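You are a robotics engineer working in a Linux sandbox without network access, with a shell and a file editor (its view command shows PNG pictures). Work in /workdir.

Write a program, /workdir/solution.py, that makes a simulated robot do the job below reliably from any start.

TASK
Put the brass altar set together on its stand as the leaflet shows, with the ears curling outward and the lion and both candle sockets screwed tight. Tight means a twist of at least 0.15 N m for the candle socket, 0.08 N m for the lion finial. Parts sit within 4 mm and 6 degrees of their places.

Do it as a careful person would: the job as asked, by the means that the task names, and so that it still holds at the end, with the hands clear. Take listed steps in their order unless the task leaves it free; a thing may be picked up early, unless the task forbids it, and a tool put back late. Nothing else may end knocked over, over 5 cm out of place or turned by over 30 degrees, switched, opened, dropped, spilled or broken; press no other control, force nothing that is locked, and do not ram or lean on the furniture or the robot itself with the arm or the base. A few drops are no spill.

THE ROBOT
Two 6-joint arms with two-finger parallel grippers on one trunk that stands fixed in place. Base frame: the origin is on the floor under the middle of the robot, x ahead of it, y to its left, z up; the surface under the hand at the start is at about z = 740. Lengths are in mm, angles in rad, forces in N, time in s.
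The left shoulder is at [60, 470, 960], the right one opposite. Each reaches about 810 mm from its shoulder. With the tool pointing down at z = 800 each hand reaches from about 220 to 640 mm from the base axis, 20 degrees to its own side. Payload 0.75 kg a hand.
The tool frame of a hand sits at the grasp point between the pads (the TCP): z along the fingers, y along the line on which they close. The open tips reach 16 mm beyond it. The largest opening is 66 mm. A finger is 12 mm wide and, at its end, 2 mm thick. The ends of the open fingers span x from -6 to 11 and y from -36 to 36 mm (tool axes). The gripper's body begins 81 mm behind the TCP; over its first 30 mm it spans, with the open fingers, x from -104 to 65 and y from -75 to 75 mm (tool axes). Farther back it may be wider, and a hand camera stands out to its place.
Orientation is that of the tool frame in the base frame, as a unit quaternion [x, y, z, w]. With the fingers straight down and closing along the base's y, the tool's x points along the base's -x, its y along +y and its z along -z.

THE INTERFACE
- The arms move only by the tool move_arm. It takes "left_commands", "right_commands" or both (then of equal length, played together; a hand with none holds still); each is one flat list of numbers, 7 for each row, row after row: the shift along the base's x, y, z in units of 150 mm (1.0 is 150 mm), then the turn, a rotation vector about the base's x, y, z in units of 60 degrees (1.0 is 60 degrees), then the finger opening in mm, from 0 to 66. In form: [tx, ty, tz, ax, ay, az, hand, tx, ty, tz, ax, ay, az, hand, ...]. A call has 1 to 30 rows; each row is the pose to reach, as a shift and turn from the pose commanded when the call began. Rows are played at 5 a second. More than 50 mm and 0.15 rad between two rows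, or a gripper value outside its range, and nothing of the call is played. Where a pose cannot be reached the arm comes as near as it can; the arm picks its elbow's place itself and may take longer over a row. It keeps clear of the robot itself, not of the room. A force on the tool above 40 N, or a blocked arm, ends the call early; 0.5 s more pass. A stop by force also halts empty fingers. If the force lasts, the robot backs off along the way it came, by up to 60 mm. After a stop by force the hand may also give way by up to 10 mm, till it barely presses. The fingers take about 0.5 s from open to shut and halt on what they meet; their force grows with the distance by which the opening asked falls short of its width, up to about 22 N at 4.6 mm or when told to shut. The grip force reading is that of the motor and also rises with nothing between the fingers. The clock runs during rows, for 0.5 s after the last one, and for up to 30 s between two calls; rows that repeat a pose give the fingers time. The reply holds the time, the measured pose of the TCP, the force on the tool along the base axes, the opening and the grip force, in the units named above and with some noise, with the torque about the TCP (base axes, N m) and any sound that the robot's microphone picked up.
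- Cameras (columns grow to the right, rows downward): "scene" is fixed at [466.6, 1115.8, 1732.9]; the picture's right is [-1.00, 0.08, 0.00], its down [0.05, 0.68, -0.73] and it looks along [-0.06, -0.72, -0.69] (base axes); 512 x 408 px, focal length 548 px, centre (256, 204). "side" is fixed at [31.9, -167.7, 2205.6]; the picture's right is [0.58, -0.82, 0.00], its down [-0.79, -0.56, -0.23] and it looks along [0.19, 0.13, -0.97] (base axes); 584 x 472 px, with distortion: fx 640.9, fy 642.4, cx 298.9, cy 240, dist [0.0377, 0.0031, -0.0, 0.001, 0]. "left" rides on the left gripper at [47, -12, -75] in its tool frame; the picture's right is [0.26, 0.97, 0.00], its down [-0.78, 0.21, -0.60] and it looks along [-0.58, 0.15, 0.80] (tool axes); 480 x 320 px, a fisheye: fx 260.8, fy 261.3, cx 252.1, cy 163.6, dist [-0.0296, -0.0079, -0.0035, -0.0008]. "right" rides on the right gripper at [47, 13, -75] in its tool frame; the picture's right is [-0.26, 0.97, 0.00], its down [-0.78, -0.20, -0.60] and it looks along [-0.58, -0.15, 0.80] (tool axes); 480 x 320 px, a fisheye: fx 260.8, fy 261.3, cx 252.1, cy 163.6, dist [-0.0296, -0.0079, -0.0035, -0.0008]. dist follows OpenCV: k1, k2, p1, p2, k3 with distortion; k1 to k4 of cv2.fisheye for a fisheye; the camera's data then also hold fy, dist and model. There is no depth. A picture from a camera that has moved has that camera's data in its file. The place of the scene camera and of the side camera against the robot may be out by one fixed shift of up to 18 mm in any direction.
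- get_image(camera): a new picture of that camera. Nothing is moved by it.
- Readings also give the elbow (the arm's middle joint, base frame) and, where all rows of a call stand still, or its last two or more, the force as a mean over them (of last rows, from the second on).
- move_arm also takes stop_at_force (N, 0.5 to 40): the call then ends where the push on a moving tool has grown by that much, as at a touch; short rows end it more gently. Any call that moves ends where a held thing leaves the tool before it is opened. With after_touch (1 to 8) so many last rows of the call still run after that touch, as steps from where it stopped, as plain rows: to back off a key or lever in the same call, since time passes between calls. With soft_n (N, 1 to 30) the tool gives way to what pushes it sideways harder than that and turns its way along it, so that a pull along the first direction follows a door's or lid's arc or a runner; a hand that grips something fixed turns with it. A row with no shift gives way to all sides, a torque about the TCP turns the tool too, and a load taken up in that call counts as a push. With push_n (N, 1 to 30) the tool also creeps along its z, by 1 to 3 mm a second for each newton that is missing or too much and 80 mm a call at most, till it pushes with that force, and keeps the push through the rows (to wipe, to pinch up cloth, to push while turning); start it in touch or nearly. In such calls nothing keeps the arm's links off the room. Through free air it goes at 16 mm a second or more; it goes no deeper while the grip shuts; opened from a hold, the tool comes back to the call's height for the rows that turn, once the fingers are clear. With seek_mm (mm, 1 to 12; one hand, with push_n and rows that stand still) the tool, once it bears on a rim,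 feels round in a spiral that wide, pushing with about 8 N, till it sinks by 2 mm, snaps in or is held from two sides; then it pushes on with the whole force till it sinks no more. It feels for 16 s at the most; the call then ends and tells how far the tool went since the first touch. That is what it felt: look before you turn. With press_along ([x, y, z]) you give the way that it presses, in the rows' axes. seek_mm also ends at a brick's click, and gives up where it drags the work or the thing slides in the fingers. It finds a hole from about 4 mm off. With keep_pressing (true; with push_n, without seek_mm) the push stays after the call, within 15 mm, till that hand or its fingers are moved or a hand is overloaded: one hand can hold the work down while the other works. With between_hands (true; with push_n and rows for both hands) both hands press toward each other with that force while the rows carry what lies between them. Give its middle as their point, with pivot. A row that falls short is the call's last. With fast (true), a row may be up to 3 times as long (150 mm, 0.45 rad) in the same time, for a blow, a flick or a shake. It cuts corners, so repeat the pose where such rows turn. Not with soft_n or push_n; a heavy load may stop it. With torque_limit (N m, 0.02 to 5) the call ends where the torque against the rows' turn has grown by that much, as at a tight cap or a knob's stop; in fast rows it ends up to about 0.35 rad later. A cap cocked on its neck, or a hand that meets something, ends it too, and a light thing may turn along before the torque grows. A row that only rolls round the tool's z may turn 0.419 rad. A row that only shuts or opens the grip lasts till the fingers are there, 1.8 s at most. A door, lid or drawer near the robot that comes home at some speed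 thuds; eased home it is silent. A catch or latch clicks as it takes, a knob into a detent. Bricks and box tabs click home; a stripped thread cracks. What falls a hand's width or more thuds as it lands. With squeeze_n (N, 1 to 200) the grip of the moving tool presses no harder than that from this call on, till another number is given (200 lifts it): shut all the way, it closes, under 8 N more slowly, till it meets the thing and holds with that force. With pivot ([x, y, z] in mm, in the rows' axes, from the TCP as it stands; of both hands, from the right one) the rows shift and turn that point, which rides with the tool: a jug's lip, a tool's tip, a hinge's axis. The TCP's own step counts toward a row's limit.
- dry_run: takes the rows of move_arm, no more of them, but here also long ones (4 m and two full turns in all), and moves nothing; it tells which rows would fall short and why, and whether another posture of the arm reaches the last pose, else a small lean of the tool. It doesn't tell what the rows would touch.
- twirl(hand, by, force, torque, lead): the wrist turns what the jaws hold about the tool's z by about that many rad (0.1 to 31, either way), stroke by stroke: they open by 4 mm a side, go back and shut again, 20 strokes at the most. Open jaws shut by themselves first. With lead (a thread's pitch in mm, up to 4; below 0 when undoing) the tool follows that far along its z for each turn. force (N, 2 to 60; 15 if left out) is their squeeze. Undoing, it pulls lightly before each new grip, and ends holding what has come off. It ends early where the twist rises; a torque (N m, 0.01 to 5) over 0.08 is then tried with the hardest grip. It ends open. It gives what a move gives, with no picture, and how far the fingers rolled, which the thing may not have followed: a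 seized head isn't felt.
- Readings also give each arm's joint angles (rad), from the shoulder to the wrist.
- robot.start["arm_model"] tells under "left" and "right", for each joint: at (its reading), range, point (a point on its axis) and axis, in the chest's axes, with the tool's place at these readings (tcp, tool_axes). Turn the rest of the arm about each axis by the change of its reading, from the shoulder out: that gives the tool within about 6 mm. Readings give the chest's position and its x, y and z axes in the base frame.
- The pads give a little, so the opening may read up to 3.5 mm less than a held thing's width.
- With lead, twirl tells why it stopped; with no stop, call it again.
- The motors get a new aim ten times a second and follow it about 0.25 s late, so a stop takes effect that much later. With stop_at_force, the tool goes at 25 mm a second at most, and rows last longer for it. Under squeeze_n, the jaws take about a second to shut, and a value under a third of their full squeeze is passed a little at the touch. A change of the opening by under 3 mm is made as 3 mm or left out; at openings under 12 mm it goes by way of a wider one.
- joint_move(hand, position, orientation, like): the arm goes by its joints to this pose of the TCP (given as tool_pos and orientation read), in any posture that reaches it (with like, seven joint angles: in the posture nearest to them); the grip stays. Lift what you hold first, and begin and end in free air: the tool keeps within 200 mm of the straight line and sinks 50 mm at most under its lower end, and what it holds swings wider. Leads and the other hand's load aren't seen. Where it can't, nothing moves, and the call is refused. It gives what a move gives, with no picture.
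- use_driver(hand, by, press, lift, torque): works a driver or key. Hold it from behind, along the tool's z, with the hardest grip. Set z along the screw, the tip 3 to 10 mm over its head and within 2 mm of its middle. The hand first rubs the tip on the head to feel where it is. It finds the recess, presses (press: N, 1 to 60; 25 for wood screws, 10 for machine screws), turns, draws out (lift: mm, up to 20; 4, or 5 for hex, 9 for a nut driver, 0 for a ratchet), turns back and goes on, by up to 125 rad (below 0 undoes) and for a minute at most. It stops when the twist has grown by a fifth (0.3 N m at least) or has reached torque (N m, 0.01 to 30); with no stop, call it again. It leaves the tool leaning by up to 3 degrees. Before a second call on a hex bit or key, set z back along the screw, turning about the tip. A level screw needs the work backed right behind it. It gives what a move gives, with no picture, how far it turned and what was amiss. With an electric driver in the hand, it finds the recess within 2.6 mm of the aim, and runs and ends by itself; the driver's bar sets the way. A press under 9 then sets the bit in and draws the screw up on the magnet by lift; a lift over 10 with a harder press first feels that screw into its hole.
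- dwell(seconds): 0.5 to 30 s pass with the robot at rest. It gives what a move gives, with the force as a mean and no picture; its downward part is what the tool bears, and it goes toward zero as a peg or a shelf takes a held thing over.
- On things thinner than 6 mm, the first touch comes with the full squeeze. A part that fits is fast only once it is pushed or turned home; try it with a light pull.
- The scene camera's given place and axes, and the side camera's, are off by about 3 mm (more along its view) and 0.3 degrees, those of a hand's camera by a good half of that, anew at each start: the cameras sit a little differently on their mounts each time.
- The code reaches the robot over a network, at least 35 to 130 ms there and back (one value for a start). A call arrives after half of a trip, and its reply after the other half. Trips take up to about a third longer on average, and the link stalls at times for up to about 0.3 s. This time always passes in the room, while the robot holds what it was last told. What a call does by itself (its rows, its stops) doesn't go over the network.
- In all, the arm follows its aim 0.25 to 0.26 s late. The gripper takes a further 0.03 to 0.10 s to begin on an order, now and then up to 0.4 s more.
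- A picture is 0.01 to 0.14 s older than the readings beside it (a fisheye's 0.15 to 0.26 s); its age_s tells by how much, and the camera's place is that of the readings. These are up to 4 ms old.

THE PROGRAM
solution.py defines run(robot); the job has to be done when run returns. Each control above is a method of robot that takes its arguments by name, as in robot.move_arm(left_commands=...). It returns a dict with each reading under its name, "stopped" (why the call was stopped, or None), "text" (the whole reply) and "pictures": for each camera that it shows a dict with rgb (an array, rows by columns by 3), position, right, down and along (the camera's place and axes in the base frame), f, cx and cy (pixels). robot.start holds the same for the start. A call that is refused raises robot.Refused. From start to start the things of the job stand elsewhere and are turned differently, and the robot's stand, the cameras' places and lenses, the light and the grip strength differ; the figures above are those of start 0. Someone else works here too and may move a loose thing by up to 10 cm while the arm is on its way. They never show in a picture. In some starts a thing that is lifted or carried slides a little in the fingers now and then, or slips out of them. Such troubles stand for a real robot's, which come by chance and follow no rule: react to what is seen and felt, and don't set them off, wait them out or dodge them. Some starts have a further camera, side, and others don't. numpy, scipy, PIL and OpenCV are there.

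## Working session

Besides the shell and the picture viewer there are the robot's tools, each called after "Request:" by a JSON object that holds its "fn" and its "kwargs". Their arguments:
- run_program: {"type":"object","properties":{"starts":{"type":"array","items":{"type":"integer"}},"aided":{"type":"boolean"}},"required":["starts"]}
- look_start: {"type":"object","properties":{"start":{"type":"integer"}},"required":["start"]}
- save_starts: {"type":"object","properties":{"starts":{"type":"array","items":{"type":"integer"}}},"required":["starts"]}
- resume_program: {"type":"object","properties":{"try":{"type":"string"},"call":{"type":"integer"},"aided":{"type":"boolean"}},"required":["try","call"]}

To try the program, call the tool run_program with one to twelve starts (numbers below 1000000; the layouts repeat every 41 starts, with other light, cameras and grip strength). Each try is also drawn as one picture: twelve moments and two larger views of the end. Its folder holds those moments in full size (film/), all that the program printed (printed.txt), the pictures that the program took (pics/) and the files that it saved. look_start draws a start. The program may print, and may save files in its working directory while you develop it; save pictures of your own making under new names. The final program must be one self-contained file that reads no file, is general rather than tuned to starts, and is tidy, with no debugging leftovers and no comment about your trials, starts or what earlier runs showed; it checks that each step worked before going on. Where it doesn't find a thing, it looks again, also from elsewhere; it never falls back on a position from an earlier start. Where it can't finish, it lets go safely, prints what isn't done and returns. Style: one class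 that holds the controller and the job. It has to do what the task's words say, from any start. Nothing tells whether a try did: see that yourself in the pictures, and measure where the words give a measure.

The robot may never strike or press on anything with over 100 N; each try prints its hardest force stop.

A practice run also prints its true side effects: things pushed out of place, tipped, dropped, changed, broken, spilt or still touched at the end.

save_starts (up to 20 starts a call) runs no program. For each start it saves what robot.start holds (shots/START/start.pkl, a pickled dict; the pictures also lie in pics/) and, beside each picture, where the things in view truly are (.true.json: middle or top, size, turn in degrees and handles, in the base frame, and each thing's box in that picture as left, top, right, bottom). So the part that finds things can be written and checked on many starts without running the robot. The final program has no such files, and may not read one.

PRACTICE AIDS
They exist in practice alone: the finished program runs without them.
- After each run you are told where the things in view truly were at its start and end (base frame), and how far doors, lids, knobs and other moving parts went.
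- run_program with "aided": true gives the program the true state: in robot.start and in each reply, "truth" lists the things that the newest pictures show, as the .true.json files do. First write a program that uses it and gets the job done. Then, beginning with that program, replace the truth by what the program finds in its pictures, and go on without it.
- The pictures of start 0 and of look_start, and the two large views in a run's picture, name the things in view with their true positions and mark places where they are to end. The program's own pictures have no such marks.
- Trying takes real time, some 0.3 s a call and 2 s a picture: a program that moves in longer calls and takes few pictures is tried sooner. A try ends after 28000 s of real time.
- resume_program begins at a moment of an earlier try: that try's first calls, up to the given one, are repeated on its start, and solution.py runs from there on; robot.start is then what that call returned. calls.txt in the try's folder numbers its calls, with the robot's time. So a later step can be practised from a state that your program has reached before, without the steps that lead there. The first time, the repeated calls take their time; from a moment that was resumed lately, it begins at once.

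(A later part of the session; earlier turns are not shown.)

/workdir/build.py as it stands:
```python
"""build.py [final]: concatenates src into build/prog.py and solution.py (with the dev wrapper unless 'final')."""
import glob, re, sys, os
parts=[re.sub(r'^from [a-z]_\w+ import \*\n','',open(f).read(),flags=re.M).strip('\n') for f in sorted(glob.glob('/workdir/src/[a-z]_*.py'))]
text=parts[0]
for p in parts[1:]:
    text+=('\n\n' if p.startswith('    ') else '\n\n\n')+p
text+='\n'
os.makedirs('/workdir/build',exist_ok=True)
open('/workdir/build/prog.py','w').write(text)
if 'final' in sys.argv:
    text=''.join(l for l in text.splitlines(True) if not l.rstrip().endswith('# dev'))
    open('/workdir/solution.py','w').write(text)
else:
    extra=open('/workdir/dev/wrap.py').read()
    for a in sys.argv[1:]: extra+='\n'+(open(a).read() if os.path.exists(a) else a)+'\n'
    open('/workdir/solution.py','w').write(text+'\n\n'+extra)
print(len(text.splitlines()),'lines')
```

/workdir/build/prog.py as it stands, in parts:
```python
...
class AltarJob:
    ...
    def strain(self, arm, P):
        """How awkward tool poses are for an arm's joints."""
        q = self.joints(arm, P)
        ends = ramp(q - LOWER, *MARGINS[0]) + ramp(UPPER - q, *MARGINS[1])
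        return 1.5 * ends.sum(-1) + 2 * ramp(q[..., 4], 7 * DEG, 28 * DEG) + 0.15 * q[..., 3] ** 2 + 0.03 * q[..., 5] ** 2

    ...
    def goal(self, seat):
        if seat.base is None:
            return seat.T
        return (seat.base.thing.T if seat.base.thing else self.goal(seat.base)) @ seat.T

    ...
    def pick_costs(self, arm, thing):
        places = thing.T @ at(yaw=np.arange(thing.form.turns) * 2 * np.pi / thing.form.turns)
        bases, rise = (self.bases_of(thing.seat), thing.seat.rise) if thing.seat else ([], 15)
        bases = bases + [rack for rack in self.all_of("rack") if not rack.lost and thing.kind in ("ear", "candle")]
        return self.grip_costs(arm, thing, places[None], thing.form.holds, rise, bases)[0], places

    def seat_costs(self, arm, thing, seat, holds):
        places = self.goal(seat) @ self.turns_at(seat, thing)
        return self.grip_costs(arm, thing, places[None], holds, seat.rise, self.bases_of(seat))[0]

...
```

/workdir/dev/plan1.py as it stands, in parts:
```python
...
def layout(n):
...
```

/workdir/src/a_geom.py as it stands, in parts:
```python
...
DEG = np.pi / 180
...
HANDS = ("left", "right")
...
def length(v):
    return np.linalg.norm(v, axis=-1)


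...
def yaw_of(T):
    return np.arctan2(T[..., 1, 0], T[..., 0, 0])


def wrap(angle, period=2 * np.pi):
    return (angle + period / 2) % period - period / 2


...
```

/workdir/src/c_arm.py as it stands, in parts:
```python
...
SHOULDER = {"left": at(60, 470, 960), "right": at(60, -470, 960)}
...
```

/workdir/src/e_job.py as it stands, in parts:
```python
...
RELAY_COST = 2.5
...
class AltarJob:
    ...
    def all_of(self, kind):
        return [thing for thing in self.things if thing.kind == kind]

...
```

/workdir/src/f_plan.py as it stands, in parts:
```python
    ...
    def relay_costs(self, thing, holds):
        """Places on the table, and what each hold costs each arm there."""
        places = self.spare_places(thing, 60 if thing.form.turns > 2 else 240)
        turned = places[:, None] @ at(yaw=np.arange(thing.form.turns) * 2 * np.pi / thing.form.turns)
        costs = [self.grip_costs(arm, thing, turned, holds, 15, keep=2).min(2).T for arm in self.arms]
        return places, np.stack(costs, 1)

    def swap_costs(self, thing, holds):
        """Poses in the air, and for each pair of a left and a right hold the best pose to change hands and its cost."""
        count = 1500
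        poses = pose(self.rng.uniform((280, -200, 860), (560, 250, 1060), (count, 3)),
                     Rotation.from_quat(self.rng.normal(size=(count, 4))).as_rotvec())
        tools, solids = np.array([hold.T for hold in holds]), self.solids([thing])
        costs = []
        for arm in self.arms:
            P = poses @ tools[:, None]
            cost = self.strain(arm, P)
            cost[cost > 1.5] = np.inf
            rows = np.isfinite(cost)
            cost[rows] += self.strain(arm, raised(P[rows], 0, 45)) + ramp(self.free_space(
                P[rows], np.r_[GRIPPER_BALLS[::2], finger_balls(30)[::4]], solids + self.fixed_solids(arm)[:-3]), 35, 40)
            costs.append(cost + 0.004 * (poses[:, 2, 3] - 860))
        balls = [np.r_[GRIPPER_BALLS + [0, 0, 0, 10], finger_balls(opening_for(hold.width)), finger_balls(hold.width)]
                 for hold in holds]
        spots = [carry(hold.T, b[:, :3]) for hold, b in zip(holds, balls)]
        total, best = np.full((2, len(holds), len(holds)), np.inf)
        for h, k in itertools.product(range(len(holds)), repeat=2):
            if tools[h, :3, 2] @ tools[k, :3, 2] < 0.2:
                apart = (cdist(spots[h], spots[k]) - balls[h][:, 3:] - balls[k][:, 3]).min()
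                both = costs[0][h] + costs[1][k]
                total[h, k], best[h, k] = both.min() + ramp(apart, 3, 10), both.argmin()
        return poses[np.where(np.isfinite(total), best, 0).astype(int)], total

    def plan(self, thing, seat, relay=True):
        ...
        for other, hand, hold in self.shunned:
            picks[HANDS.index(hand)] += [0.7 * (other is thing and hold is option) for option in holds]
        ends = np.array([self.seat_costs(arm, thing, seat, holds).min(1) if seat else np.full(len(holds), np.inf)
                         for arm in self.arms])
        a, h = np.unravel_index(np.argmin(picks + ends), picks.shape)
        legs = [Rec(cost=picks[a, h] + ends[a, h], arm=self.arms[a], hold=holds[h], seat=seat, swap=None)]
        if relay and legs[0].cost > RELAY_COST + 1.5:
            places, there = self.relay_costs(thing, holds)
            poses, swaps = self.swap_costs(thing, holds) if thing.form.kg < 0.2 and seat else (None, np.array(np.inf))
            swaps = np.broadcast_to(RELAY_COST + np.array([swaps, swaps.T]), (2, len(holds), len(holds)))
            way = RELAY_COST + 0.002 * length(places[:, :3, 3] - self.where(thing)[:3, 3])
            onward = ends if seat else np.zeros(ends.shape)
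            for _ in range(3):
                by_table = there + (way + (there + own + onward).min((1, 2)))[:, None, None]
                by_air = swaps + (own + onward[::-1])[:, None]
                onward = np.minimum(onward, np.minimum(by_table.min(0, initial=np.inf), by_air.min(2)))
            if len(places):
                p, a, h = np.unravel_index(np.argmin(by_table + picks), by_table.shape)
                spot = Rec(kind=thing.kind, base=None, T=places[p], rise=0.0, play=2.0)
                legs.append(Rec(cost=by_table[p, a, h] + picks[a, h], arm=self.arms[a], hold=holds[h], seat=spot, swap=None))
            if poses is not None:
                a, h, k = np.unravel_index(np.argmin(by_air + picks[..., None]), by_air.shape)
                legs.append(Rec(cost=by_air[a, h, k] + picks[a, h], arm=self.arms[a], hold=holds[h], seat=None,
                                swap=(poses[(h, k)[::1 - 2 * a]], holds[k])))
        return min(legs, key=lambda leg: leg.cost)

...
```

```bash
cd /workdir && python - <<'EOF'
p='src/f_plan.py'; s=open(p).read()
s=s.replace("keep=2).min(2).T for arm","keep=2).min(2) for arm")
s=s.replace("""            poses, swaps = self.swap_costs(thing, holds) if thing.form.kg < 0.2 and seat else (None, np.array(np.inf))
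            swaps = np.broadcast_to(RELAY_COST + np.array([swaps, swaps.T]), (2, len(holds), len(holds)))
""","""            poses, swaps = self.swap_costs(thing, holds)
            swaps = np.array([swaps, swaps.T]) + (RELAY_COST if seat and thing.form.kg < 0.2 else np.inf)
""")
s=s.replace("""            if poses is not None:
                a, h, k = np.unravel_index(np.argmin(by_air + picks[..., None]), by_air.shape)
                legs.append(Rec(cost=by_air[a, h, k] + picks[a, h], arm=self.arms[a], hold=holds[h], seat=None,
                                swap=(poses[(h, k)[::1 - 2 * a]], holds[k])))
""","""            a, h, k = np.unravel_index(np.argmin(by_air + picks[..., None]), by_air.shape)
            legs.append(Rec(cost=by_air[a, h, k] + picks[a, h], arm=self.arms[a], hold=holds[h], seat=None,
                            swap=(poses[(h, k)[::1 - 2 * a]], holds[k])))
""")
s=s.replace("""            if tools[h, :3, 2] @ tools[k, :3, 2] < 0.2:
                apart = (cdist(spots[h], spots[k]) - balls[h][:, 3:] - balls[k][:, 3]).min()
                both = costs[0][h] + costs[1][k]
""","""            both = costs[0][h] + costs[1][k]
            if tools[h, :3, 2] @ tools[k, :3, 2] < 0.2 and both.min() < 3:
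                apart = (cdist(spots[h], spots[k]) - balls[h][:, 3:] - balls[k][:, 3]).min()
""")
open(p,'w').write(s)
EOF
python build.py && cd dev && export OMP_NUM_THREADS=1 && (timeout 500 python plan1.py 0 1 8 17 20 > /tmp/p1.txt 2>&1 & timeout 500 python plan1.py 38 30 37 9 34 > /tmp/p2.txt 2>&1; wait; cat /tmp/p1.txt /tmp/p2.txt)
```

```text
1827 lines
0  ear:l45/w8=2.7 lio:l-135/w28=inf 7s
1  bur:l-55/w56=inf ear~:r30/w8=6.2 lid:r60/w4=3.4 [lio l35:75] foo:r60/w6=3.4 [soc l25:130] [soc r35:120] can*:r15/w16=3.7 5s
8  ear~:r-30/w8=6.7 [lio l35:115] [soc r15:135] 5s
17  ear~:r30/w8=5.9 lid:r-45/w4=3.1 lio:l-135/w28=inf [lio l25:115] soc:l-90/w27=inf [soc r25:110] can*:r-15/w16=3.3 8s
20  balE:l60/w25=6.2 socE:l30/w27=3.6 ear~:r-30/w8=5.9 lio:l-135/w28=inf [lio l35:125] [soc r25:120] can*:r0/w16=3.1 8s
38  sleE:l-30/w23=3.7 bur:l20/w5=4.2 lid:r-45/w4=3.2 lio:l-135/w28=inf [soc r25:130] 7s
30  bur:l20/w5=4.2 ear~:r-30/w8=6.0 lid:r-45/w4=3.9 [lio l25:140] sle:l15/w23=2.6 [soc r35:105] 5s
37  ear~:r-30/w8=5.8 [lio l15:145] [soc r25:130] can*:r0/w16=3.2 6s
9  ear~:r-30/w8=6.2 lio:l-135/w28=inf [lio l25:125] [soc l45:60] 8s
34  sleE:r30/w23=3.5 ear:r60/w8=4.5 lio:l-135/w28=inf [lio l35:90] [soc l15:140] [soc r15:140] 9s
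```

```bash
cd /workdir/dev && export OMP_NUM_THREADS=1 && cat > t1.py <<'EOF'
from plan1 import *
for n,kind in ((0,'lion'),(17,'lion'),(20,'lion'),(9,'lion'),(34,'lion'),(17,'socket'),(1,'burner')):
    job=layout(n)
    for s in job.seats:
        if s.kind==kind: break
        t=next(t for t in job.all_of(s.kind) if not t.seat); t.T=job.goal(s); t.seat,s.thing,s.done=s,t,True
    t=job.all_of(kind)[-1]; print(n,kind,t.T[:3,3],'axis',t.T[:3,2],'goal',job.goal(s)[:3,3])
    for arm in job.arms:
        p=job.pick_costs(arm,t)[0].min(1); e=job.seat_costs(arm,t,s,t.form.holds).min(1)
        st=job.strain(arm,t.T@np.array([h.T for h in t.form.holds]))
        print('  ',arm.hand,'reach',np.isfinite(st).sum(),'pick',np.isfinite(p).sum(),p.min().round(1),'ends',np.isfinite(e).sum(),e.min().round(1),'both',(p+e).min().round(1))
EOF
python t1.py
```

```text
0 lion [626.77 196.58 756.29] axis [ 0.01 -0.99 -0.13] goal [383.  108.  895.2]
   left reach 14 pick 6 0.3 ends 70 0.4 both inf
   right reach 0 pick 0 inf ends 70 0.5 both inf
17 lion [296.   -36.28 756.29] axis [-0.12  0.98 -0.13] goal [505.   54.  895.2]
   left reach 51 pick 8 0.1 ends 70 0.4 both inf
   right reach 37 pick 21 0.1 ends 60 0.7 both inf
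20 lion [ 626.   -155.47  756.29] axis [ 0.04 -0.99 -0.13] goal [515.   50.  895.2]
   left reach 0 pick 0 inf ends 70 0.5 both inf
   right reach 24 pick 1 0.8 ends 60 0.7 both inf
9 lion [754.85 221.15 756.29] axis [ 0.4   0.91 -0.13] goal [564.  140.  895.2]
   left reach 0 pick 0 inf ends 70 0.4 both inf
   right reach 0 pick 0 inf ends 0 inf both inf
34 lion [ 635.71 -142.45  756.29] axis [ 0.68  0.72 -0.13] goal [515.    0.  895.2]
   left reach 0 pick 0 inf ends 70 0.5 both inf
   right reach 10 pick 2 1.8 ends 70 0.5 both inf
17 socket [748. 140. 740.] axis [0. 0. 1.] goal [492.96 191.67 916.5 ]
   left reach 0 pick 0 inf ends 13 0.0 both inf
   right reach 0 pick 0 inf ends 4 3.0 both inf
1 burner [716. 132. 740.] axis [0. 0. 1.] goal [558.   25.  764.5]
   left reach 0 pick 0 inf ends 12 0.2 both inf
   right reach 0 pick 0 inf ends 6 0.3 both inf
```

```bash
cd /workdir/dev && export OMP_NUM_THREADS=1 && cat > t1.py <<'EOF'
from plan1 import *
for n in range(41):
    job=layout(n); t=job.all_of('burner')[0]; out=''
    res=[]
    for arm in job.arms:
        p=job.pick_costs(arm,t)[0].min(1); w=np.array([h.width for h in t.form.holds])
        res.append((p[w>50].min(),p[w<50].min()))
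    res=np.array(res)
    if res[:,0].min()>1.5:
        d=[t.T[:2,3]-SHOULDER[h][:2,3] for h in HANDS]
        print(n,t.T[:2,3],'yaw',round(yaw_of(t.T)/DEG),'dist',[round(length(x)) for x in d],'rel',[round(wrap(np.arctan2(x[1],x[0])-yaw_of(t.T),np.pi)/DEG) for x in d],res.ravel())
EOF
python t1.py
```

```text
1 [716. 132.] yaw 19 dist [738, 890] rel [-46, 24] [inf inf inf inf]
5 [657. 169.] yaw -90 dist [669, 874] rel [63, -43] [ inf 0.17  inf  inf]
13 [619. 106.] yaw -98 dist [667, 803] rel [65, -36] [ inf 0.16  inf  inf]
15 [672. 454.] yaw -90 dist [612, 1108] rel [89, -34] [ inf 0.07  inf  inf]
18 [768. 238.] yaw -142 dist [745, 1001] rel [-56, 7] [inf 1.2 inf inf]
23 [627.  90.] yaw 21 dist [683, 797] rel [-55, 24] [ inf 0.19  inf  inf]
30 [639. 343.] yaw 78 dist [593, 998] rel [90, -23] [ inf 0.08  inf  inf]
38 [661. 386.] yaw 79 dist [607, 1046] rel [-87, -24] [ inf 0.08  inf  inf]
40 [668. 456.] yaw -92 dist [608, 1108] rel [-89, -31] [ inf 0.08  inf  inf]
```

```bash
cd /workdir && ls -la . src dev && wc -l src/*.py
```

```text
.:
total 160
drwxr-xr-x 11 agent agent   4096 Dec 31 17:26 .
drwxr-xr-x 22 root  root    4096 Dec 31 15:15 ..
drwxr-xr-x  2 agent agent   4096 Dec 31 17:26 build
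-rw-r--r--  1 agent agent    878 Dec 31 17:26 build.py
drwxr-xr-x  3 agent agent   4096 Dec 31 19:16 dev
drwxr-xr-x  6 agent agent   4096 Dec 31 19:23 old
drwxr-xr-x  2 agent agent   4096 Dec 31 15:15 pics
drwxr-xr-x 31 agent agent   4096 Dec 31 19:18 runs
drwxr-xr-x 46 agent agent   4096 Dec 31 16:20 shots
-rw-r--r--  1 agent agent 103341 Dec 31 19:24 solution.py
drwxr-xr-x  2 agent agent   4096 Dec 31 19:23 src
drwxr-xr-x  3 agent agent   4096 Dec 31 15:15 start0
drwxr-xr-x  2 agent agent   4096 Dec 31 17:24 v

dev:
total 1168
drwxr-xr-x  3 agent agent    4096 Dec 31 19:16 .
drwxr-xr-x 11 agent agent    4096 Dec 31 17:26 ..
drwxr-xr-x  2 agent agent    4096 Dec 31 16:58 __pycache__
-rw-r--r--  1 agent agent    5373 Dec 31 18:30 ba3.py
-rw-r--r--  1 agent agent     562 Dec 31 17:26 chk.py
-rw-r--r--  1 agent agent    1563 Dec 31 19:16 crops.py
-rw-r--r--  1 agent agent    2398 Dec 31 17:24 design.py
-rw-r--r--  1 agent agent 1094664 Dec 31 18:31 m_014_start19.pkl
-rw-r--r--  1 agent agent    2935 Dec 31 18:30 meas.py
-rw-r--r--  1 agent agent    4133 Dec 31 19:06 off.py
-rw-r--r--  1 agent agent    2867 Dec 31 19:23 plan1.py
-rw-r--r--  1 agent agent     423 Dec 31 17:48 sh.py
-rw-r--r--  1 agent agent     551 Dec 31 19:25 t1.py
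-rw-r--r--  1 agent agent    1935 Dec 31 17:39 t2.py
-rw-r--r--  1 agent agent     937 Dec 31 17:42 t3.py
-rw-r--r--  1 agent agent     268 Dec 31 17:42 t4.py
-rw-r--r--  1 agent agent     990 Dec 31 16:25 util.py
-rw-r--r--  1 agent agent    3438 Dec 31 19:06 wrap.py
-rw-r--r--  1 agent agent     116 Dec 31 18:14 x_noears.py
-rw-r--r--  1 agent agent    2080 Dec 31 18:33 x_screw.py
-rw-r--r--  1 agent agent    1990 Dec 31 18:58 x_screw2.py
-rw-r--r--  1 agent agent    2266 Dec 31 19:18 x_screw3.py
-rw-r--r--  1 agent agent    2201 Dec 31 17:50 x_views.py

src:
total 120
drwxr-xr-x  2 agent agent  4096 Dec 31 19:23 .
drwxr-xr-x 11 agent agent  4096 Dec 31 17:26 ..
-rw-r--r--  1 agent agent  9296 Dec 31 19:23 a_geom.py
-rw-r--r--  1 agent agent  7986 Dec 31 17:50 b_see.py
-rw-r--r--  1 agent agent  7019 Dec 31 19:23 c_arm.py
-rw-r--r--  1 agent agent  9480 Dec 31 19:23 d_parts.py
-rw-r--r--  1 agent agent 27964 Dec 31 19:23 e_job.py
-rw-r--r--  1 agent agent 16968 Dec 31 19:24 f_plan.py
-rw-r--r--  1 agent agent 21289 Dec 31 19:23 g_work.py
   243 src/a_geom.py
   151 src/b_see.py
   134 src/c_arm.py
   150 src/d_parts.py
   488 src/e_job.py
   264 src/f_plan.py
   399 src/g_work.py
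  1829 total
```

```bash
cd /workdir && cat src/a_geom.py src/d_parts.py
```

```text
"""Puts the brass altar set together on its stand.

The hand cameras find the parts by their outlines. Every picture also goes into one Kalman filter that holds the
parts' poses and the errors of both arms, so that a held part can be brought to its seat within a millimetre.
Lengths are in mm and angles in rad. A twist is three turns followed by three shifts.
"""
import itertools
from types import SimpleNamespace as Rec

import cv2
import numpy as np
from scipy import ndimage
from scipy.linalg import block_diag
from scipy.spatial.distance import cdist
from scipy.spatial.transform import Rotation

DEG = np.pi / 180
UP = np.array([0.0, 0.0, 1.0])
TABLE_Z = 740.0
HANDS = ("left", "right")


# ---------------------------------------------------------------- poses and cameras

def length(v):
    return np.linalg.norm(v, axis=-1)


def unit(v):
    return v / (length(v)[..., None] + 1e-12)


def cross(a, b):
    return np.stack([a[..., 1] * b[..., 2] - a[..., 2] * b[..., 1], a[..., 2] * b[..., 0] - a[..., 0] * b[..., 2],
                     a[..., 0] * b[..., 1] - a[..., 1] * b[..., 0]], -1)


def pose(shift=(0, 0, 0), turn=(0, 0, 0)):
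    """4 x 4 poses from shifts and rotation vectors."""
    shift, turn = np.broadcast_arrays(np.asarray(shift, float), np.asarray(turn, float))
    T = np.zeros(shift.shape[:-1] + (4, 4))
    T[..., :3, :3] = Rotation.from_rotvec(np.array(turn).reshape(-1, 3)).as_matrix().reshape(shift.shape + (3,))
    T[..., :3, 3], T[..., 3, 3] = shift, 1
    return T


def at(x=0.0, y=0.0, z=0.0, yaw=0.0):
    x, y, z, yaw = np.broadcast_arrays(x, y, z, yaw)
    return pose(np.stack([x, y, z], -1), yaw[..., None] * UP)


def nudge(twist):
    return pose(twist[..., 3:], twist[..., :3])


def twist_of(T):
    turn = Rotation.from_matrix(T[..., :3, :3].reshape(-1, 3, 3)).as_rotvec()
    return np.concatenate([turn.reshape(T.shape[:-2] + (3,)), T[..., :3, 3]], -1)


def inverse(T):
    out = np.zeros(T.shape)
    out[..., :3, :3] = np.swapaxes(T[..., :3, :3], -1, -2)
    out[..., :3, 3] = -(out[..., :3, :3] @ T[..., :3, 3:])[..., 0]
    out[..., 3, 3] = 1
    return out


def carry(T, points):
    """Points moved by a pose, or the same points moved by each of many poses."""
    shift = T[:3, 3] if T.ndim == 2 else T[..., None, :3, 3]
    return np.asarray(points, float) @ np.swapaxes(T[..., :3, :3], -1, -2) + shift


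def about(frame, move):
    """A move that is given in a frame, as a move in the frame's parent."""
    return frame @ move @ inverse(frame)


def between(A, B, share):
    """Poses on the straight way from A to B."""
    turn = twist_of(B @ inverse(A))[:3]
    share = np.asarray(share, float)[..., None]
    return pose(A[:3, 3] + share * (B[:3, 3] - A[:3, 3]), share * turn) @ pose(-A[:3, 3]) @ A


def adjoint(T):
    """Takes a twist from the frame T to its parent frame."""
    A = np.zeros((6, 6))
    A[:3, :3] = A[3:, 3:] = T[:3, :3]
    A[3:, :3] = cross(T[:3, 3], T[:3, :3].T).T
    return A


def righted(T):
    """The pose after the smallest turn that sets its z upright."""
    axis = cross(T[:3, 2], UP)
    return about(pose(T[:3, 3]), pose(turn=unit(axis) * lean_of(T))) @ T


def lean_of(T):
    return np.arccos(np.clip(T[..., 2, 2], -1, 1))


def yaw_of(T):
    return np.arctan2(T[..., 1, 0], T[..., 0, 0])


def wrap(angle, period=2 * np.pi):
    return (angle + period / 2) % period - period / 2


def ramp(value, least, easy):
    """A cost that grows from 0 where a value is easy to 1 at its least, and is endless below that."""
    share = (easy - value) / (easy - least)
    return np.where(share > 1, np.inf, np.maximum(share, 0) ** 2)


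def raised(T, height, back=0.0):
    """Poses moved up, and back along their own z."""
    return at(z=height) @ T @ at(z=-back)


def spread(turn, shift):
    """The sizes of a twist's six parts, from one or three turns in degrees and one or three shifts."""
    return np.r_[np.broadcast_to(turn, 3) * DEG, np.broadcast_to(shift, 3)]


def project(cam, X):
    """Fisheye pixels of points in the camera's frame."""
    r = np.hypot(X[..., 0], X[..., 1]) + 1e-9
    t = np.minimum(np.arctan2(r, X[..., 2]), 1.45)
    s, k = t * t, cam.dist
    gain = t * (1 + s * (k[0] + s * (k[1] + s * (k[2] + s * k[3])))) / r
    return X[..., :2] * gain[..., None] * cam.f + cam.c


# ---------------------------------------------------------------- meshes

OTHER, BRASS, WOOD, RED, PINE, DARK, TEAL, STEEL = range(8)


def loft(rings, stuff, place=np.eye(4), capped=True):
    """A surface through rings of points that run anticlockwise about the way from the first to the last."""
    rings = np.array(rings, float)
    if capped:
        rings = np.concatenate([0 * rings[:1] + rings[0].mean(0), rings, 0 * rings[:1] + rings[-1].mean(0)])
    return carry(place, rings), np.broadcast_to(stuff, len(rings) - 1)


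def circle(r, z, n=36):
    a = np.arange(n) * 2 * np.pi / n
    return np.c_[r * np.cos(a), r * np.sin(a), np.full(n, z)]


def oblong(a, b, z, corner=None):
    signs = [(1, 1), (-1, 1), (-1, -1), (1, -1)]
    if corner is None:
        return [(sx * a, sy * b, z) for sx, sy in signs]
    return [(sx * (a - corner) + corner * np.cos(t), sy * (b - corner) + corner * np.sin(t), z)
            for i, (sx, sy) in enumerate(signs) for t in (i + np.linspace(0, 1, 6)) * np.pi / 2]


def turned(profile, stuff=BRASS, n=36, place=np.eye(4), capped=True):
    return loft([circle(r, z, n) for r, z in profile], stuff, place, capped)


def boxy(rings, stuff=BRASS, place=np.eye(4), capped=True):
    return loft([oblong(*ring) for ring in rings], stuff, place, capped)


def blob(centre, radii, lean=0.0):
    place = pose(centre, (0, lean * DEG, 0)) @ np.diag([*radii, 1])
    return turned([(np.sin(t), -np.cos(t)) for t in np.linspace(0, np.pi, 11)], n=16, place=place, capped=False)


def mesh(pieces):
    """Faces and edges of some lofts."""
    points, quads, edges, stuff = [], [], [], []
    for rings, bands in pieces:
        k, n = rings.shape[:2]
        v = sum(map(len, points)) + np.arange(k * n).reshape(k, n)
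        f = sum(map(len, quads)) + np.arange((k - 1) * n).reshape(k - 1, n)
        w = np.roll(v, -1, 1)
        points.append(rings.reshape(-1, 3))
        quads.append(np.stack([v[:-1], w[:-1], w[1:], v[1:]], -1).reshape(-1, 4))
        edges.append(np.stack([v[1:-1], w[1:-1], f[:-1], f[1:]], -1).reshape(-1, 4))
        edges.append(np.stack([v[:-1], v[1:], np.roll(f, 1, 1), f], -1).reshape(-1, 4))
        stuff.append(np.repeat(bands, n))
    V, Q, E = np.concatenate(points), np.concatenate(quads), np.concatenate(edges)
    N = unit(cross(V[Q[:, 2]] - V[Q[:, 0]], V[Q[:, 3]] - V[Q[:, 1]]))
    E = E[length(V[E[:, 0]] - V[E[:, 1]]) > 1e-6]
    middle = (V.min(0) + V.max(0)) / 2
    return Rec(V=V, Q=Q, E=E, N=N, offset=(N * V[Q].mean(1)).sum(1), stuff=np.concatenate(stuff),
               crease=(N[E[:, 2]] * N[E[:, 3]]).sum(1) < 0.6, middle=middle, radius=length(V - middle).max())


def first_hit(bodies, dirs):
    """Distance and stuff of what rays from the camera meet first. Bodies are (mesh, pose in the camera's frame)."""
    depth, stuff = np.full(len(dirs), np.inf), np.zeros(len(dirs), int)
    for m, T in bodies:
        middle = carry(T, m.middle)
        gap = middle @ middle - m.radius ** 2
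        near = np.flatnonzero(dirs @ middle > np.sqrt(gap)) if gap > 0 else np.arange(len(dirs))
        if not len(near):
            continue
        eye = inverse(T)[:3, 3]
        height = m.offset - m.N @ eye
        front = np.flatnonzero(height < 0)
        corners = (m.V - eye)[m.Q[front]]
        walls = unit(cross(np.roll(corners, -1, 1), corners)).astype(np.float32)
        local = (dirs[near] @ T[:3, :3]).astype(np.float32)
        inside = local @ walls[:, 0].T >= -1e-7
        inside &= local @ walls[:, 2].T >= -1e-7
        ray, face = np.nonzero(inside)
        keep = ((local[ray] * walls[face, 1]).sum(1) >= -1e-7) & ((local[ray] * walls[face, 3]).sum(1) >= -1e-7)
        ray, face = near[ray[keep]], front[face[keep]]
        t = height[face] / np.minimum((dirs[ray] @ T[:3, :3] * m.N[face]).sum(1), -1e-6)
        np.minimum.at(depth, ray, t)
        won = t <= depth[ray]
        stuff[ray[won]] = m.stuff[face[won]]
    return depth, stuff


def edge_points(m, T, step):
    """Points, about step radians apart, on the outline and creases of a mesh at the pose T in the camera's frame."""
    eye = inverse(T)[:3, 3]
    front = m.N @ eye > m.offset
    one, two = front[m.E[:, 2]], front[m.E[:, 3]]
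    E = m.E[(one != two) | (m.crease & one)]
    a, along = m.V[E[:, 0]], m.V[E[:, 1]] - m.V[E[:, 0]]
    sight = a + along / 2 - eye
    span = length(cross(along, unit(sight))) / np.maximum(length(sight), 30) + 1e-9
    ends = np.cumsum(span)
    marks = np.arange(step / 2, span.sum(), step)
    i = np.minimum(np.searchsorted(ends, marks), len(ends) - 1)
    share = 1 - (ends[i] - marks) / span[i]
    E, x = E[i], a[i] + share[:, None] * along[i]
    inner = np.where(front[E[:, 2]], E[:, 2], E[:, 3])
    outer = E[:, 2] + E[:, 3] - inner
    normal = unit(cross(along[i], x - eye))
    normal *= np.sign((normal * (x - m.V[m.Q[inner]].mean(1))).sum(1) + 1e-12)[:, None]
    return Rec(x=x, normal=normal, outline=~front[outer], inner=m.stuff[inner], outer=m.stuff[outer])
from c_arm import *


# ---------------------------------------------------------------- the parts

def bored(profile, bore=4.6, n=36):
    top = profile[-1][1]
    return turned([(bore, 0)] + profile + [(bore, top), (bore - 0.8, top - 1)], n=n)


def grips(point, width, pitches, yaws=(0,), bite=6.0, cost=0.0):
    """Tool poses in a part's frame that pinch it level at a point, which lies bite beyond the TCP."""
    return [Rec(T=at(*point, yaw * DEG) @ pose(turn=(0, -pitch * DEG, 0)) @ DOWN @ at(-2.5, 0, -bite),
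                point=np.array(point, float), width=width, cost=cost + 0.5 * (pitch * DEG) ** 2)
            for pitch in pitches for yaw in yaws]


def opening_for(width):
    return min(width + 16, 66)


def lying(shape, dip=0.0, roll=0.0):
    """A part's pose on its side over the origin, with its top dipping so many degrees."""
    T = pose(turn=(0, (90 + dip) * DEG, 0)) @ at(yaw=roll * DEG)
    points = carry(T, shape.V)
    return pose(-np.r_[(points.min(0) + points.max(0))[:2] / 2, points[:, 2].min()]) @ T


def part(pieces, solids, kg=0.0, turns=24, holds=(), sides=(), stands=True, thread=None):
    """A kind of part. It looks the same after each of so many turns; sides are its ways to lie (dip, roll)."""
    shape = mesh(pieces)
    holds = [hold for hold in holds if clearance(hold.T, GRIPPER_BALLS, solids) > 4]
    balls = [shape.V[0]]
    while len(balls) < 24:
        balls.append(shape.V[length(shape.V[:, None] - np.array(balls)).min(1).argmax()])
    rests = [np.eye(4)] * stands + [lying(shape, *side) for side in sides]
    return Rec(mesh=shape, solids=solids, kg=kg, turns=turns, holds=holds, balls=np.c_[balls, np.zeros(24)],
               rests=rests, thread=thread, footing=length(carry(rests[0], shape.V)[:, :2]).max())


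def threaded(twist, press, height, width, bite, flats=None):
    """A part that is tight at a twist (N m). It is pressed down (N) and turned by a grip at a height, at best with
    the fingers on flats at these angles."""
    return Rec(twist=twist, press=press, flats=flats,
               holds=grips((0, 0, height), width, (0, 8, 15, 25, 35, 45, 55, -8, -15, -25, -35, -45), bite=bite))


STAND_FLOOR, STAND_TOP, STICK_X, ROD_TOP = 24.5, 31.0, 138.2, 163.5
EAR_BAND = [(-4.5, 0, 4.5, 0), (-4.5, 19.3, 4.5, 19.3), (-6.1, 19.9, 7, 19.4), (0, 38.5, 13.8, 35.6),
            (2.3, 45.7, 13.7, 45.7), (1.2, 57.2, 12.4, 56.9), (4.1, 69, 14.8, 65.8), (11.9, 82.4, 16.8, 70),
            (19.5, 84.7, 22.7, 67.7), (28.1, 82.2, 29.4, 72.9)]
FINGER_RINGS = [(-80.3, -14.1, 15.8, 7.9, 29), (-60.7, -16, 20.2, 6.4, 26.1), (-50.3, -23.8, 29.9, 6, 25.6),
                (-35.2, -19.1, 19.3, 4.9, 22.8), (-26.2, -16, 17.3, 4.1, 19.8), (16, -1.1, 8.8, 0, 1.5)]
FINGERS = [mesh([loft([[(x1, s * y1, z), (x0, s * y1, z), (x0, s * y0, z), (x1, s * y0, z)][::s]
                       for z, x0, x1, y0, y1 in FINGER_RINGS], DARK)]) for s in (1, -1)]
ANY_PITCH = (-90, -75, -60, -45, -30, -15, 0, 15, 30, 45, 60, 75, 90)

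KINDS = {
    "stand": part(
        [boxy([(1, 1, 11), (190, 58, 11), (190, 58, STAND_TOP), (175, 41, STAND_TOP)], WOOD, capped=False),
         boxy([(97, 54, STAND_TOP), (43.2, 32.2, STAND_TOP), (43.2, 32.2, STAND_FLOOR), (1, 1, STAND_FLOOR)],
              [WOOD, WOOD, RED], capped=False)]
        + [turned([(52, STAND_TOP), (37.4, STAND_TOP), (37.4, STAND_FLOOR), (1, STAND_FLOOR)], [WOOD, WOOD, RED], 48,
                  at(x), False) for x in (-STICK_X, STICK_X)],
        [solid(190, 58, 0, STAND_TOP)], turns=2),
    "rack": part([boxy([(100, 30, 0), (100, 30, 24)], PINE)], [solid(100, 30, 0, 24)], turns=2),
    "burner": part(
        [boxy([(41.1, 30.2, 0), (41.1, 30.2, 9)]),
         boxy([(29.9, 16.9, 34.8, 11.9), (42.2, 30.8, 36.6, 15.5), (50.6, 33.1, 53.4, 21), (52.8, 36.4, 62.8, 22.5),
               (49.6, 33.7, 73, 21.3), (38.5, 26.1, 87.7, 16.8), (38.6, 26.2, 97.3, 16.2), (40.2, 27.6, 100.9, 17.3),
               (40.6, 28, 102.6, 18.7), (35.9, 25, 102.7, 16.2), (34.8, 24.6, 86.4, 14.6)])]
        + [boxy([(9, 7.8, 54.3), (9, 7.8, 76.9), (5.5, 4.7, 76.9), (5.5, 4.7, 60)], place=at(x)) for x in (-59.2, 59.2)]
        + [turned([(5.2, 9), (5.2, 35)], n=12, place=at(x, y)) for x in (-30, 30) for y in (-20, 20)],
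        [solid(41, 30, 0, 40), solid(53, 36.5, 36, 78, 21), solid(41, 28, 78, 103, 16), solid(68, 8, 54, 77)],
        0.5, 2, grips((0, 0, 95), 56, (-55, -45, -30, -15, 0, 15, 30, 45, 55, 65), bite=6)
        + grips((37.5, 0, 95), 5, (-50, -35, -20, 0, 20, 35, 50), (90, 270), 9, 4.0)),
    "ear": part(
        [loft([[(x1, 3.8, z1), (x0, 3.8, z0), (x0, -3.8, z0), (x1, -3.8, z1)] for x0, z0, x1, z1 in EAR_BAND], BRASS)],
        [solid(10, 4, 0, 66, x=4), solid(13, 4, 66, 85, x=16)],
        0.06, 1, grips((6.5, 0, 55), 7.5, ANY_PITCH, (0, 180), 8) + grips((10, 0, 69), 7.5, ANY_PITCH, (0, 180), 8, 0.7)
        + grips((3.5, 0, 27), 7.5, (-135, -110, -90, -70, 70, 90, 110, 135), (0, 180), 8, 0.3)
        + grips((7, 0, 52), 11.5, (-120, -105, -90, -75, -60, 60, 75, 90, 105, 120), (90, 270), 14, 1.5),
        [(0, 90), (0, -90)], stands=False),
    "lid": part(
        [boxy([(35, 23, 0, 14.8), (35, 23.5, 5.9, 13), (39.6, 27.2, 6, 17.3), (40.6, 28.1, 15.8, 18.6),
               (35.4, 23.9, 20.3, 14.4), (27.4, 19.2, 28.4, 12), (13.2, 11.9, 33.9, 6.7)]),
         turned([(2.1, 30), (2.1, 42.6)], STEEL, 12)],
        [solid(41, 28, 0, 19, 16), solid(29, 20, 19, 33, 12), drum(3, 33, 43)],
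        0.12, 2, grips((0, 0, 13.5), 56, (-45, -30, -15, 0, 15, 30, 45, 55), bite=12)
        + grips((0, 0, 40), 4, (-45, -30, 0, 30, 45, 60), range(0, 180, 20), 14, 2.0)),
    "lion": part(
        [turned([(3.5, 4), (3.8, 0), (13.8, 0), (13.8, 9.5)]), blob((-3.5, 0, 18.7), (12.1, 9, 7.8), 1.6),
         blob((3.4, 0, 25.5), (8.7, 8.6, 9.1)), blob((4.2, 0, 37.5), (9.5, 9.6, 11.5), -2.4),
         blob((12.5, 0, 36.9), (5.7, 5, 4.1)), blob((-12.5, 0, 28.6), (3.8, 3.7, 10.6))]
        + [blob((5.2, y, 48.1), (2.3, 2.3, 2.3)) for y in (-7.8, 7.8)]
        + [loft([circle(2.5, 9.5, 12) + (10.9, y, 0), circle(2.5, 27, 12) + (7.9, y, 0)], BRASS) for y in (-6.1, 6.1)],
        [drum(14, 0, 10), solid(17, 10, 10, 50, 9, x=1)],
        0.08, 1, grips((0, 0, 6), 27.6, (-135, -110, -90, -75, -60, -50, -40, -32, 32, 40, 50, 60, 75, 90, 110, 135),
                       (60, 75, 90, 105, 120, 240, 255, 270, 285, 300), 10),
        [(7.5, 90), (7.5, -90)], thread=threaded(0.08, 11, 5.5, 27, 12.5, np.array([-22.5, 22.5]) * DEG)),
    "foot": part(
        [turned([(35, 0), (36, 8.5), (32, 8.7), (32.5, 12.1), (27.2, 15.4), (19, 21.6), (12.6, 29.4), (12.2, 35.7),
                 (13.2, 37.6), (14.3, 40)], n=48), turned([(2.8, 38), (2.8, ROD_TOP)], STEEL, 16)],
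        [drum(36, 0, 14), drum(22, 14, 24), drum(14.5, 24, 40), drum(3, 40, 164)],
        0.3, 24, grips((0, 0, 100), 6, ANY_PITCH, bite=8) + grips((0, 0, 37), 27, ANY_PITCH, bite=10), [(11.4, 0)]),
    "baluster": part(
        [bored([(13.4, 0), (14.7, 1.9), (17.5, 6.3), (19.8, 12.2), (20.5, 17.1), (19.2, 23.9), (16.8, 29.1),
                (12.6, 36.5), (11.9, 42.1), (12.5, 46)])],
        [drum(20.5, 0, 30), drum(14, 30, 46)],
        0.15, 24, grips((0, 0, 20), 41, ANY_PITCH, bite=8) + grips((0, 0, 41), 25, ANY_PITCH, bite=10), [(10, 0)]),
    "catcher": part(
        [bored([(11.9, 0), (19.6, 3), (31.1, 8.2), (42.4, 12.2), (42.7, 13.3), (30, 9.1), (18, 6), (10.2, 6.6),
                (10.4, 22.6), (12, 25.1), (12.6, 26)], n=48)],
        [drum(20, 0, 7), drum(43, 7, 13.5), drum(12.6, 13, 26)],
        0.12, 24, grips((0, 0, 20), 23, (-45, -30, -15, 0, 15, 30, 45, 55), bite=10)),
    "sleeve": part(
        [bored([(12.4, 0), (12.5, 3.6), (9.2, 7.8), (9.8, 16.5), (11.9, 19.7), (9.1, 25.1), (10.3, 32.6),
                (11.8, 36.3), (12.5, 40)])],
        [drum(12.5, 0, 40)], 0.06, 24, grips((0, 0, 24), 23, ANY_PITCH, bite=8), [(0, 0)]),
    "socket": part(
        [turned([(12.4, 0), (13.4, 11.8), (12.3, 13.5), (13.1, 29.6), (15.2, 31.6), (15.6, 32), (10.3, 32),
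                 (10.3, 11.8)])],
        [drum(13.5, 0, 29), drum(15.6, 29, 32)], 0.06, 24, grips((0, 0, 19), 27, ANY_PITCH, bite=9), [(-4, 0)],
        thread=threaded(0.15, 11, 20, 28, 11)),
    "candle": part(
        [turned([(7.8, 0), (7.8, 65.6), (3.1, 71.9)], RED, 24)],
        [drum(8, 0, 76)], 0.015, 24, grips((0, 0, 48), 16, ANY_PITCH, bite=8), [(0, 0)]),
}
RACK_SLOTS = [("candle", -80), ("ear", -32.3), ("ear", 23.6), ("candle", 80)]
RACK_FLOOR = 5.0


def seats_on(stand):
    """The parts' places in the leaflet's order. A part enters its seat from rise above it and has some play there."""
    def seat(kind, base, T, rise, play):
        seats.append(Rec(kind=kind, base=base, T=T, rise=rise, play=play, thing=None, done=False))
        return seats[-1]

    seats, ground = [], Rec(thing=stand, base=None, done=True)
    burner = seat("burner", ground, at(z=STAND_FLOOR), 6.5, 1.5)
    for yaw in (0, np.pi):
        seat("ear", burner, at(yaw=yaw) @ at(59.2, 0, 58), 19, 0.8)
    seat("lion", seat("lid", burner, at(z=96.7), 6, 1.0), at(z=34), 8.6, 0.6)
    feet = [seat("foot", ground, at(x, 0, STAND_FLOOR), 6.5, 1.0) for x in (-STICK_X, STICK_X)]
    for kind, z in (("baluster", 40), ("catcher", 86), ("sleeve", 112)):
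        for foot in feet:
            seat(kind, foot, at(z=z), ROD_TOP - z, 0.8)
    for socket in [seat("socket", foot, at(z=152), ROD_TOP - 152, 0.6) for foot in feet]:
        seat("candle", socket, at(z=11.8), 20.2, 1.5)
    return seats
```

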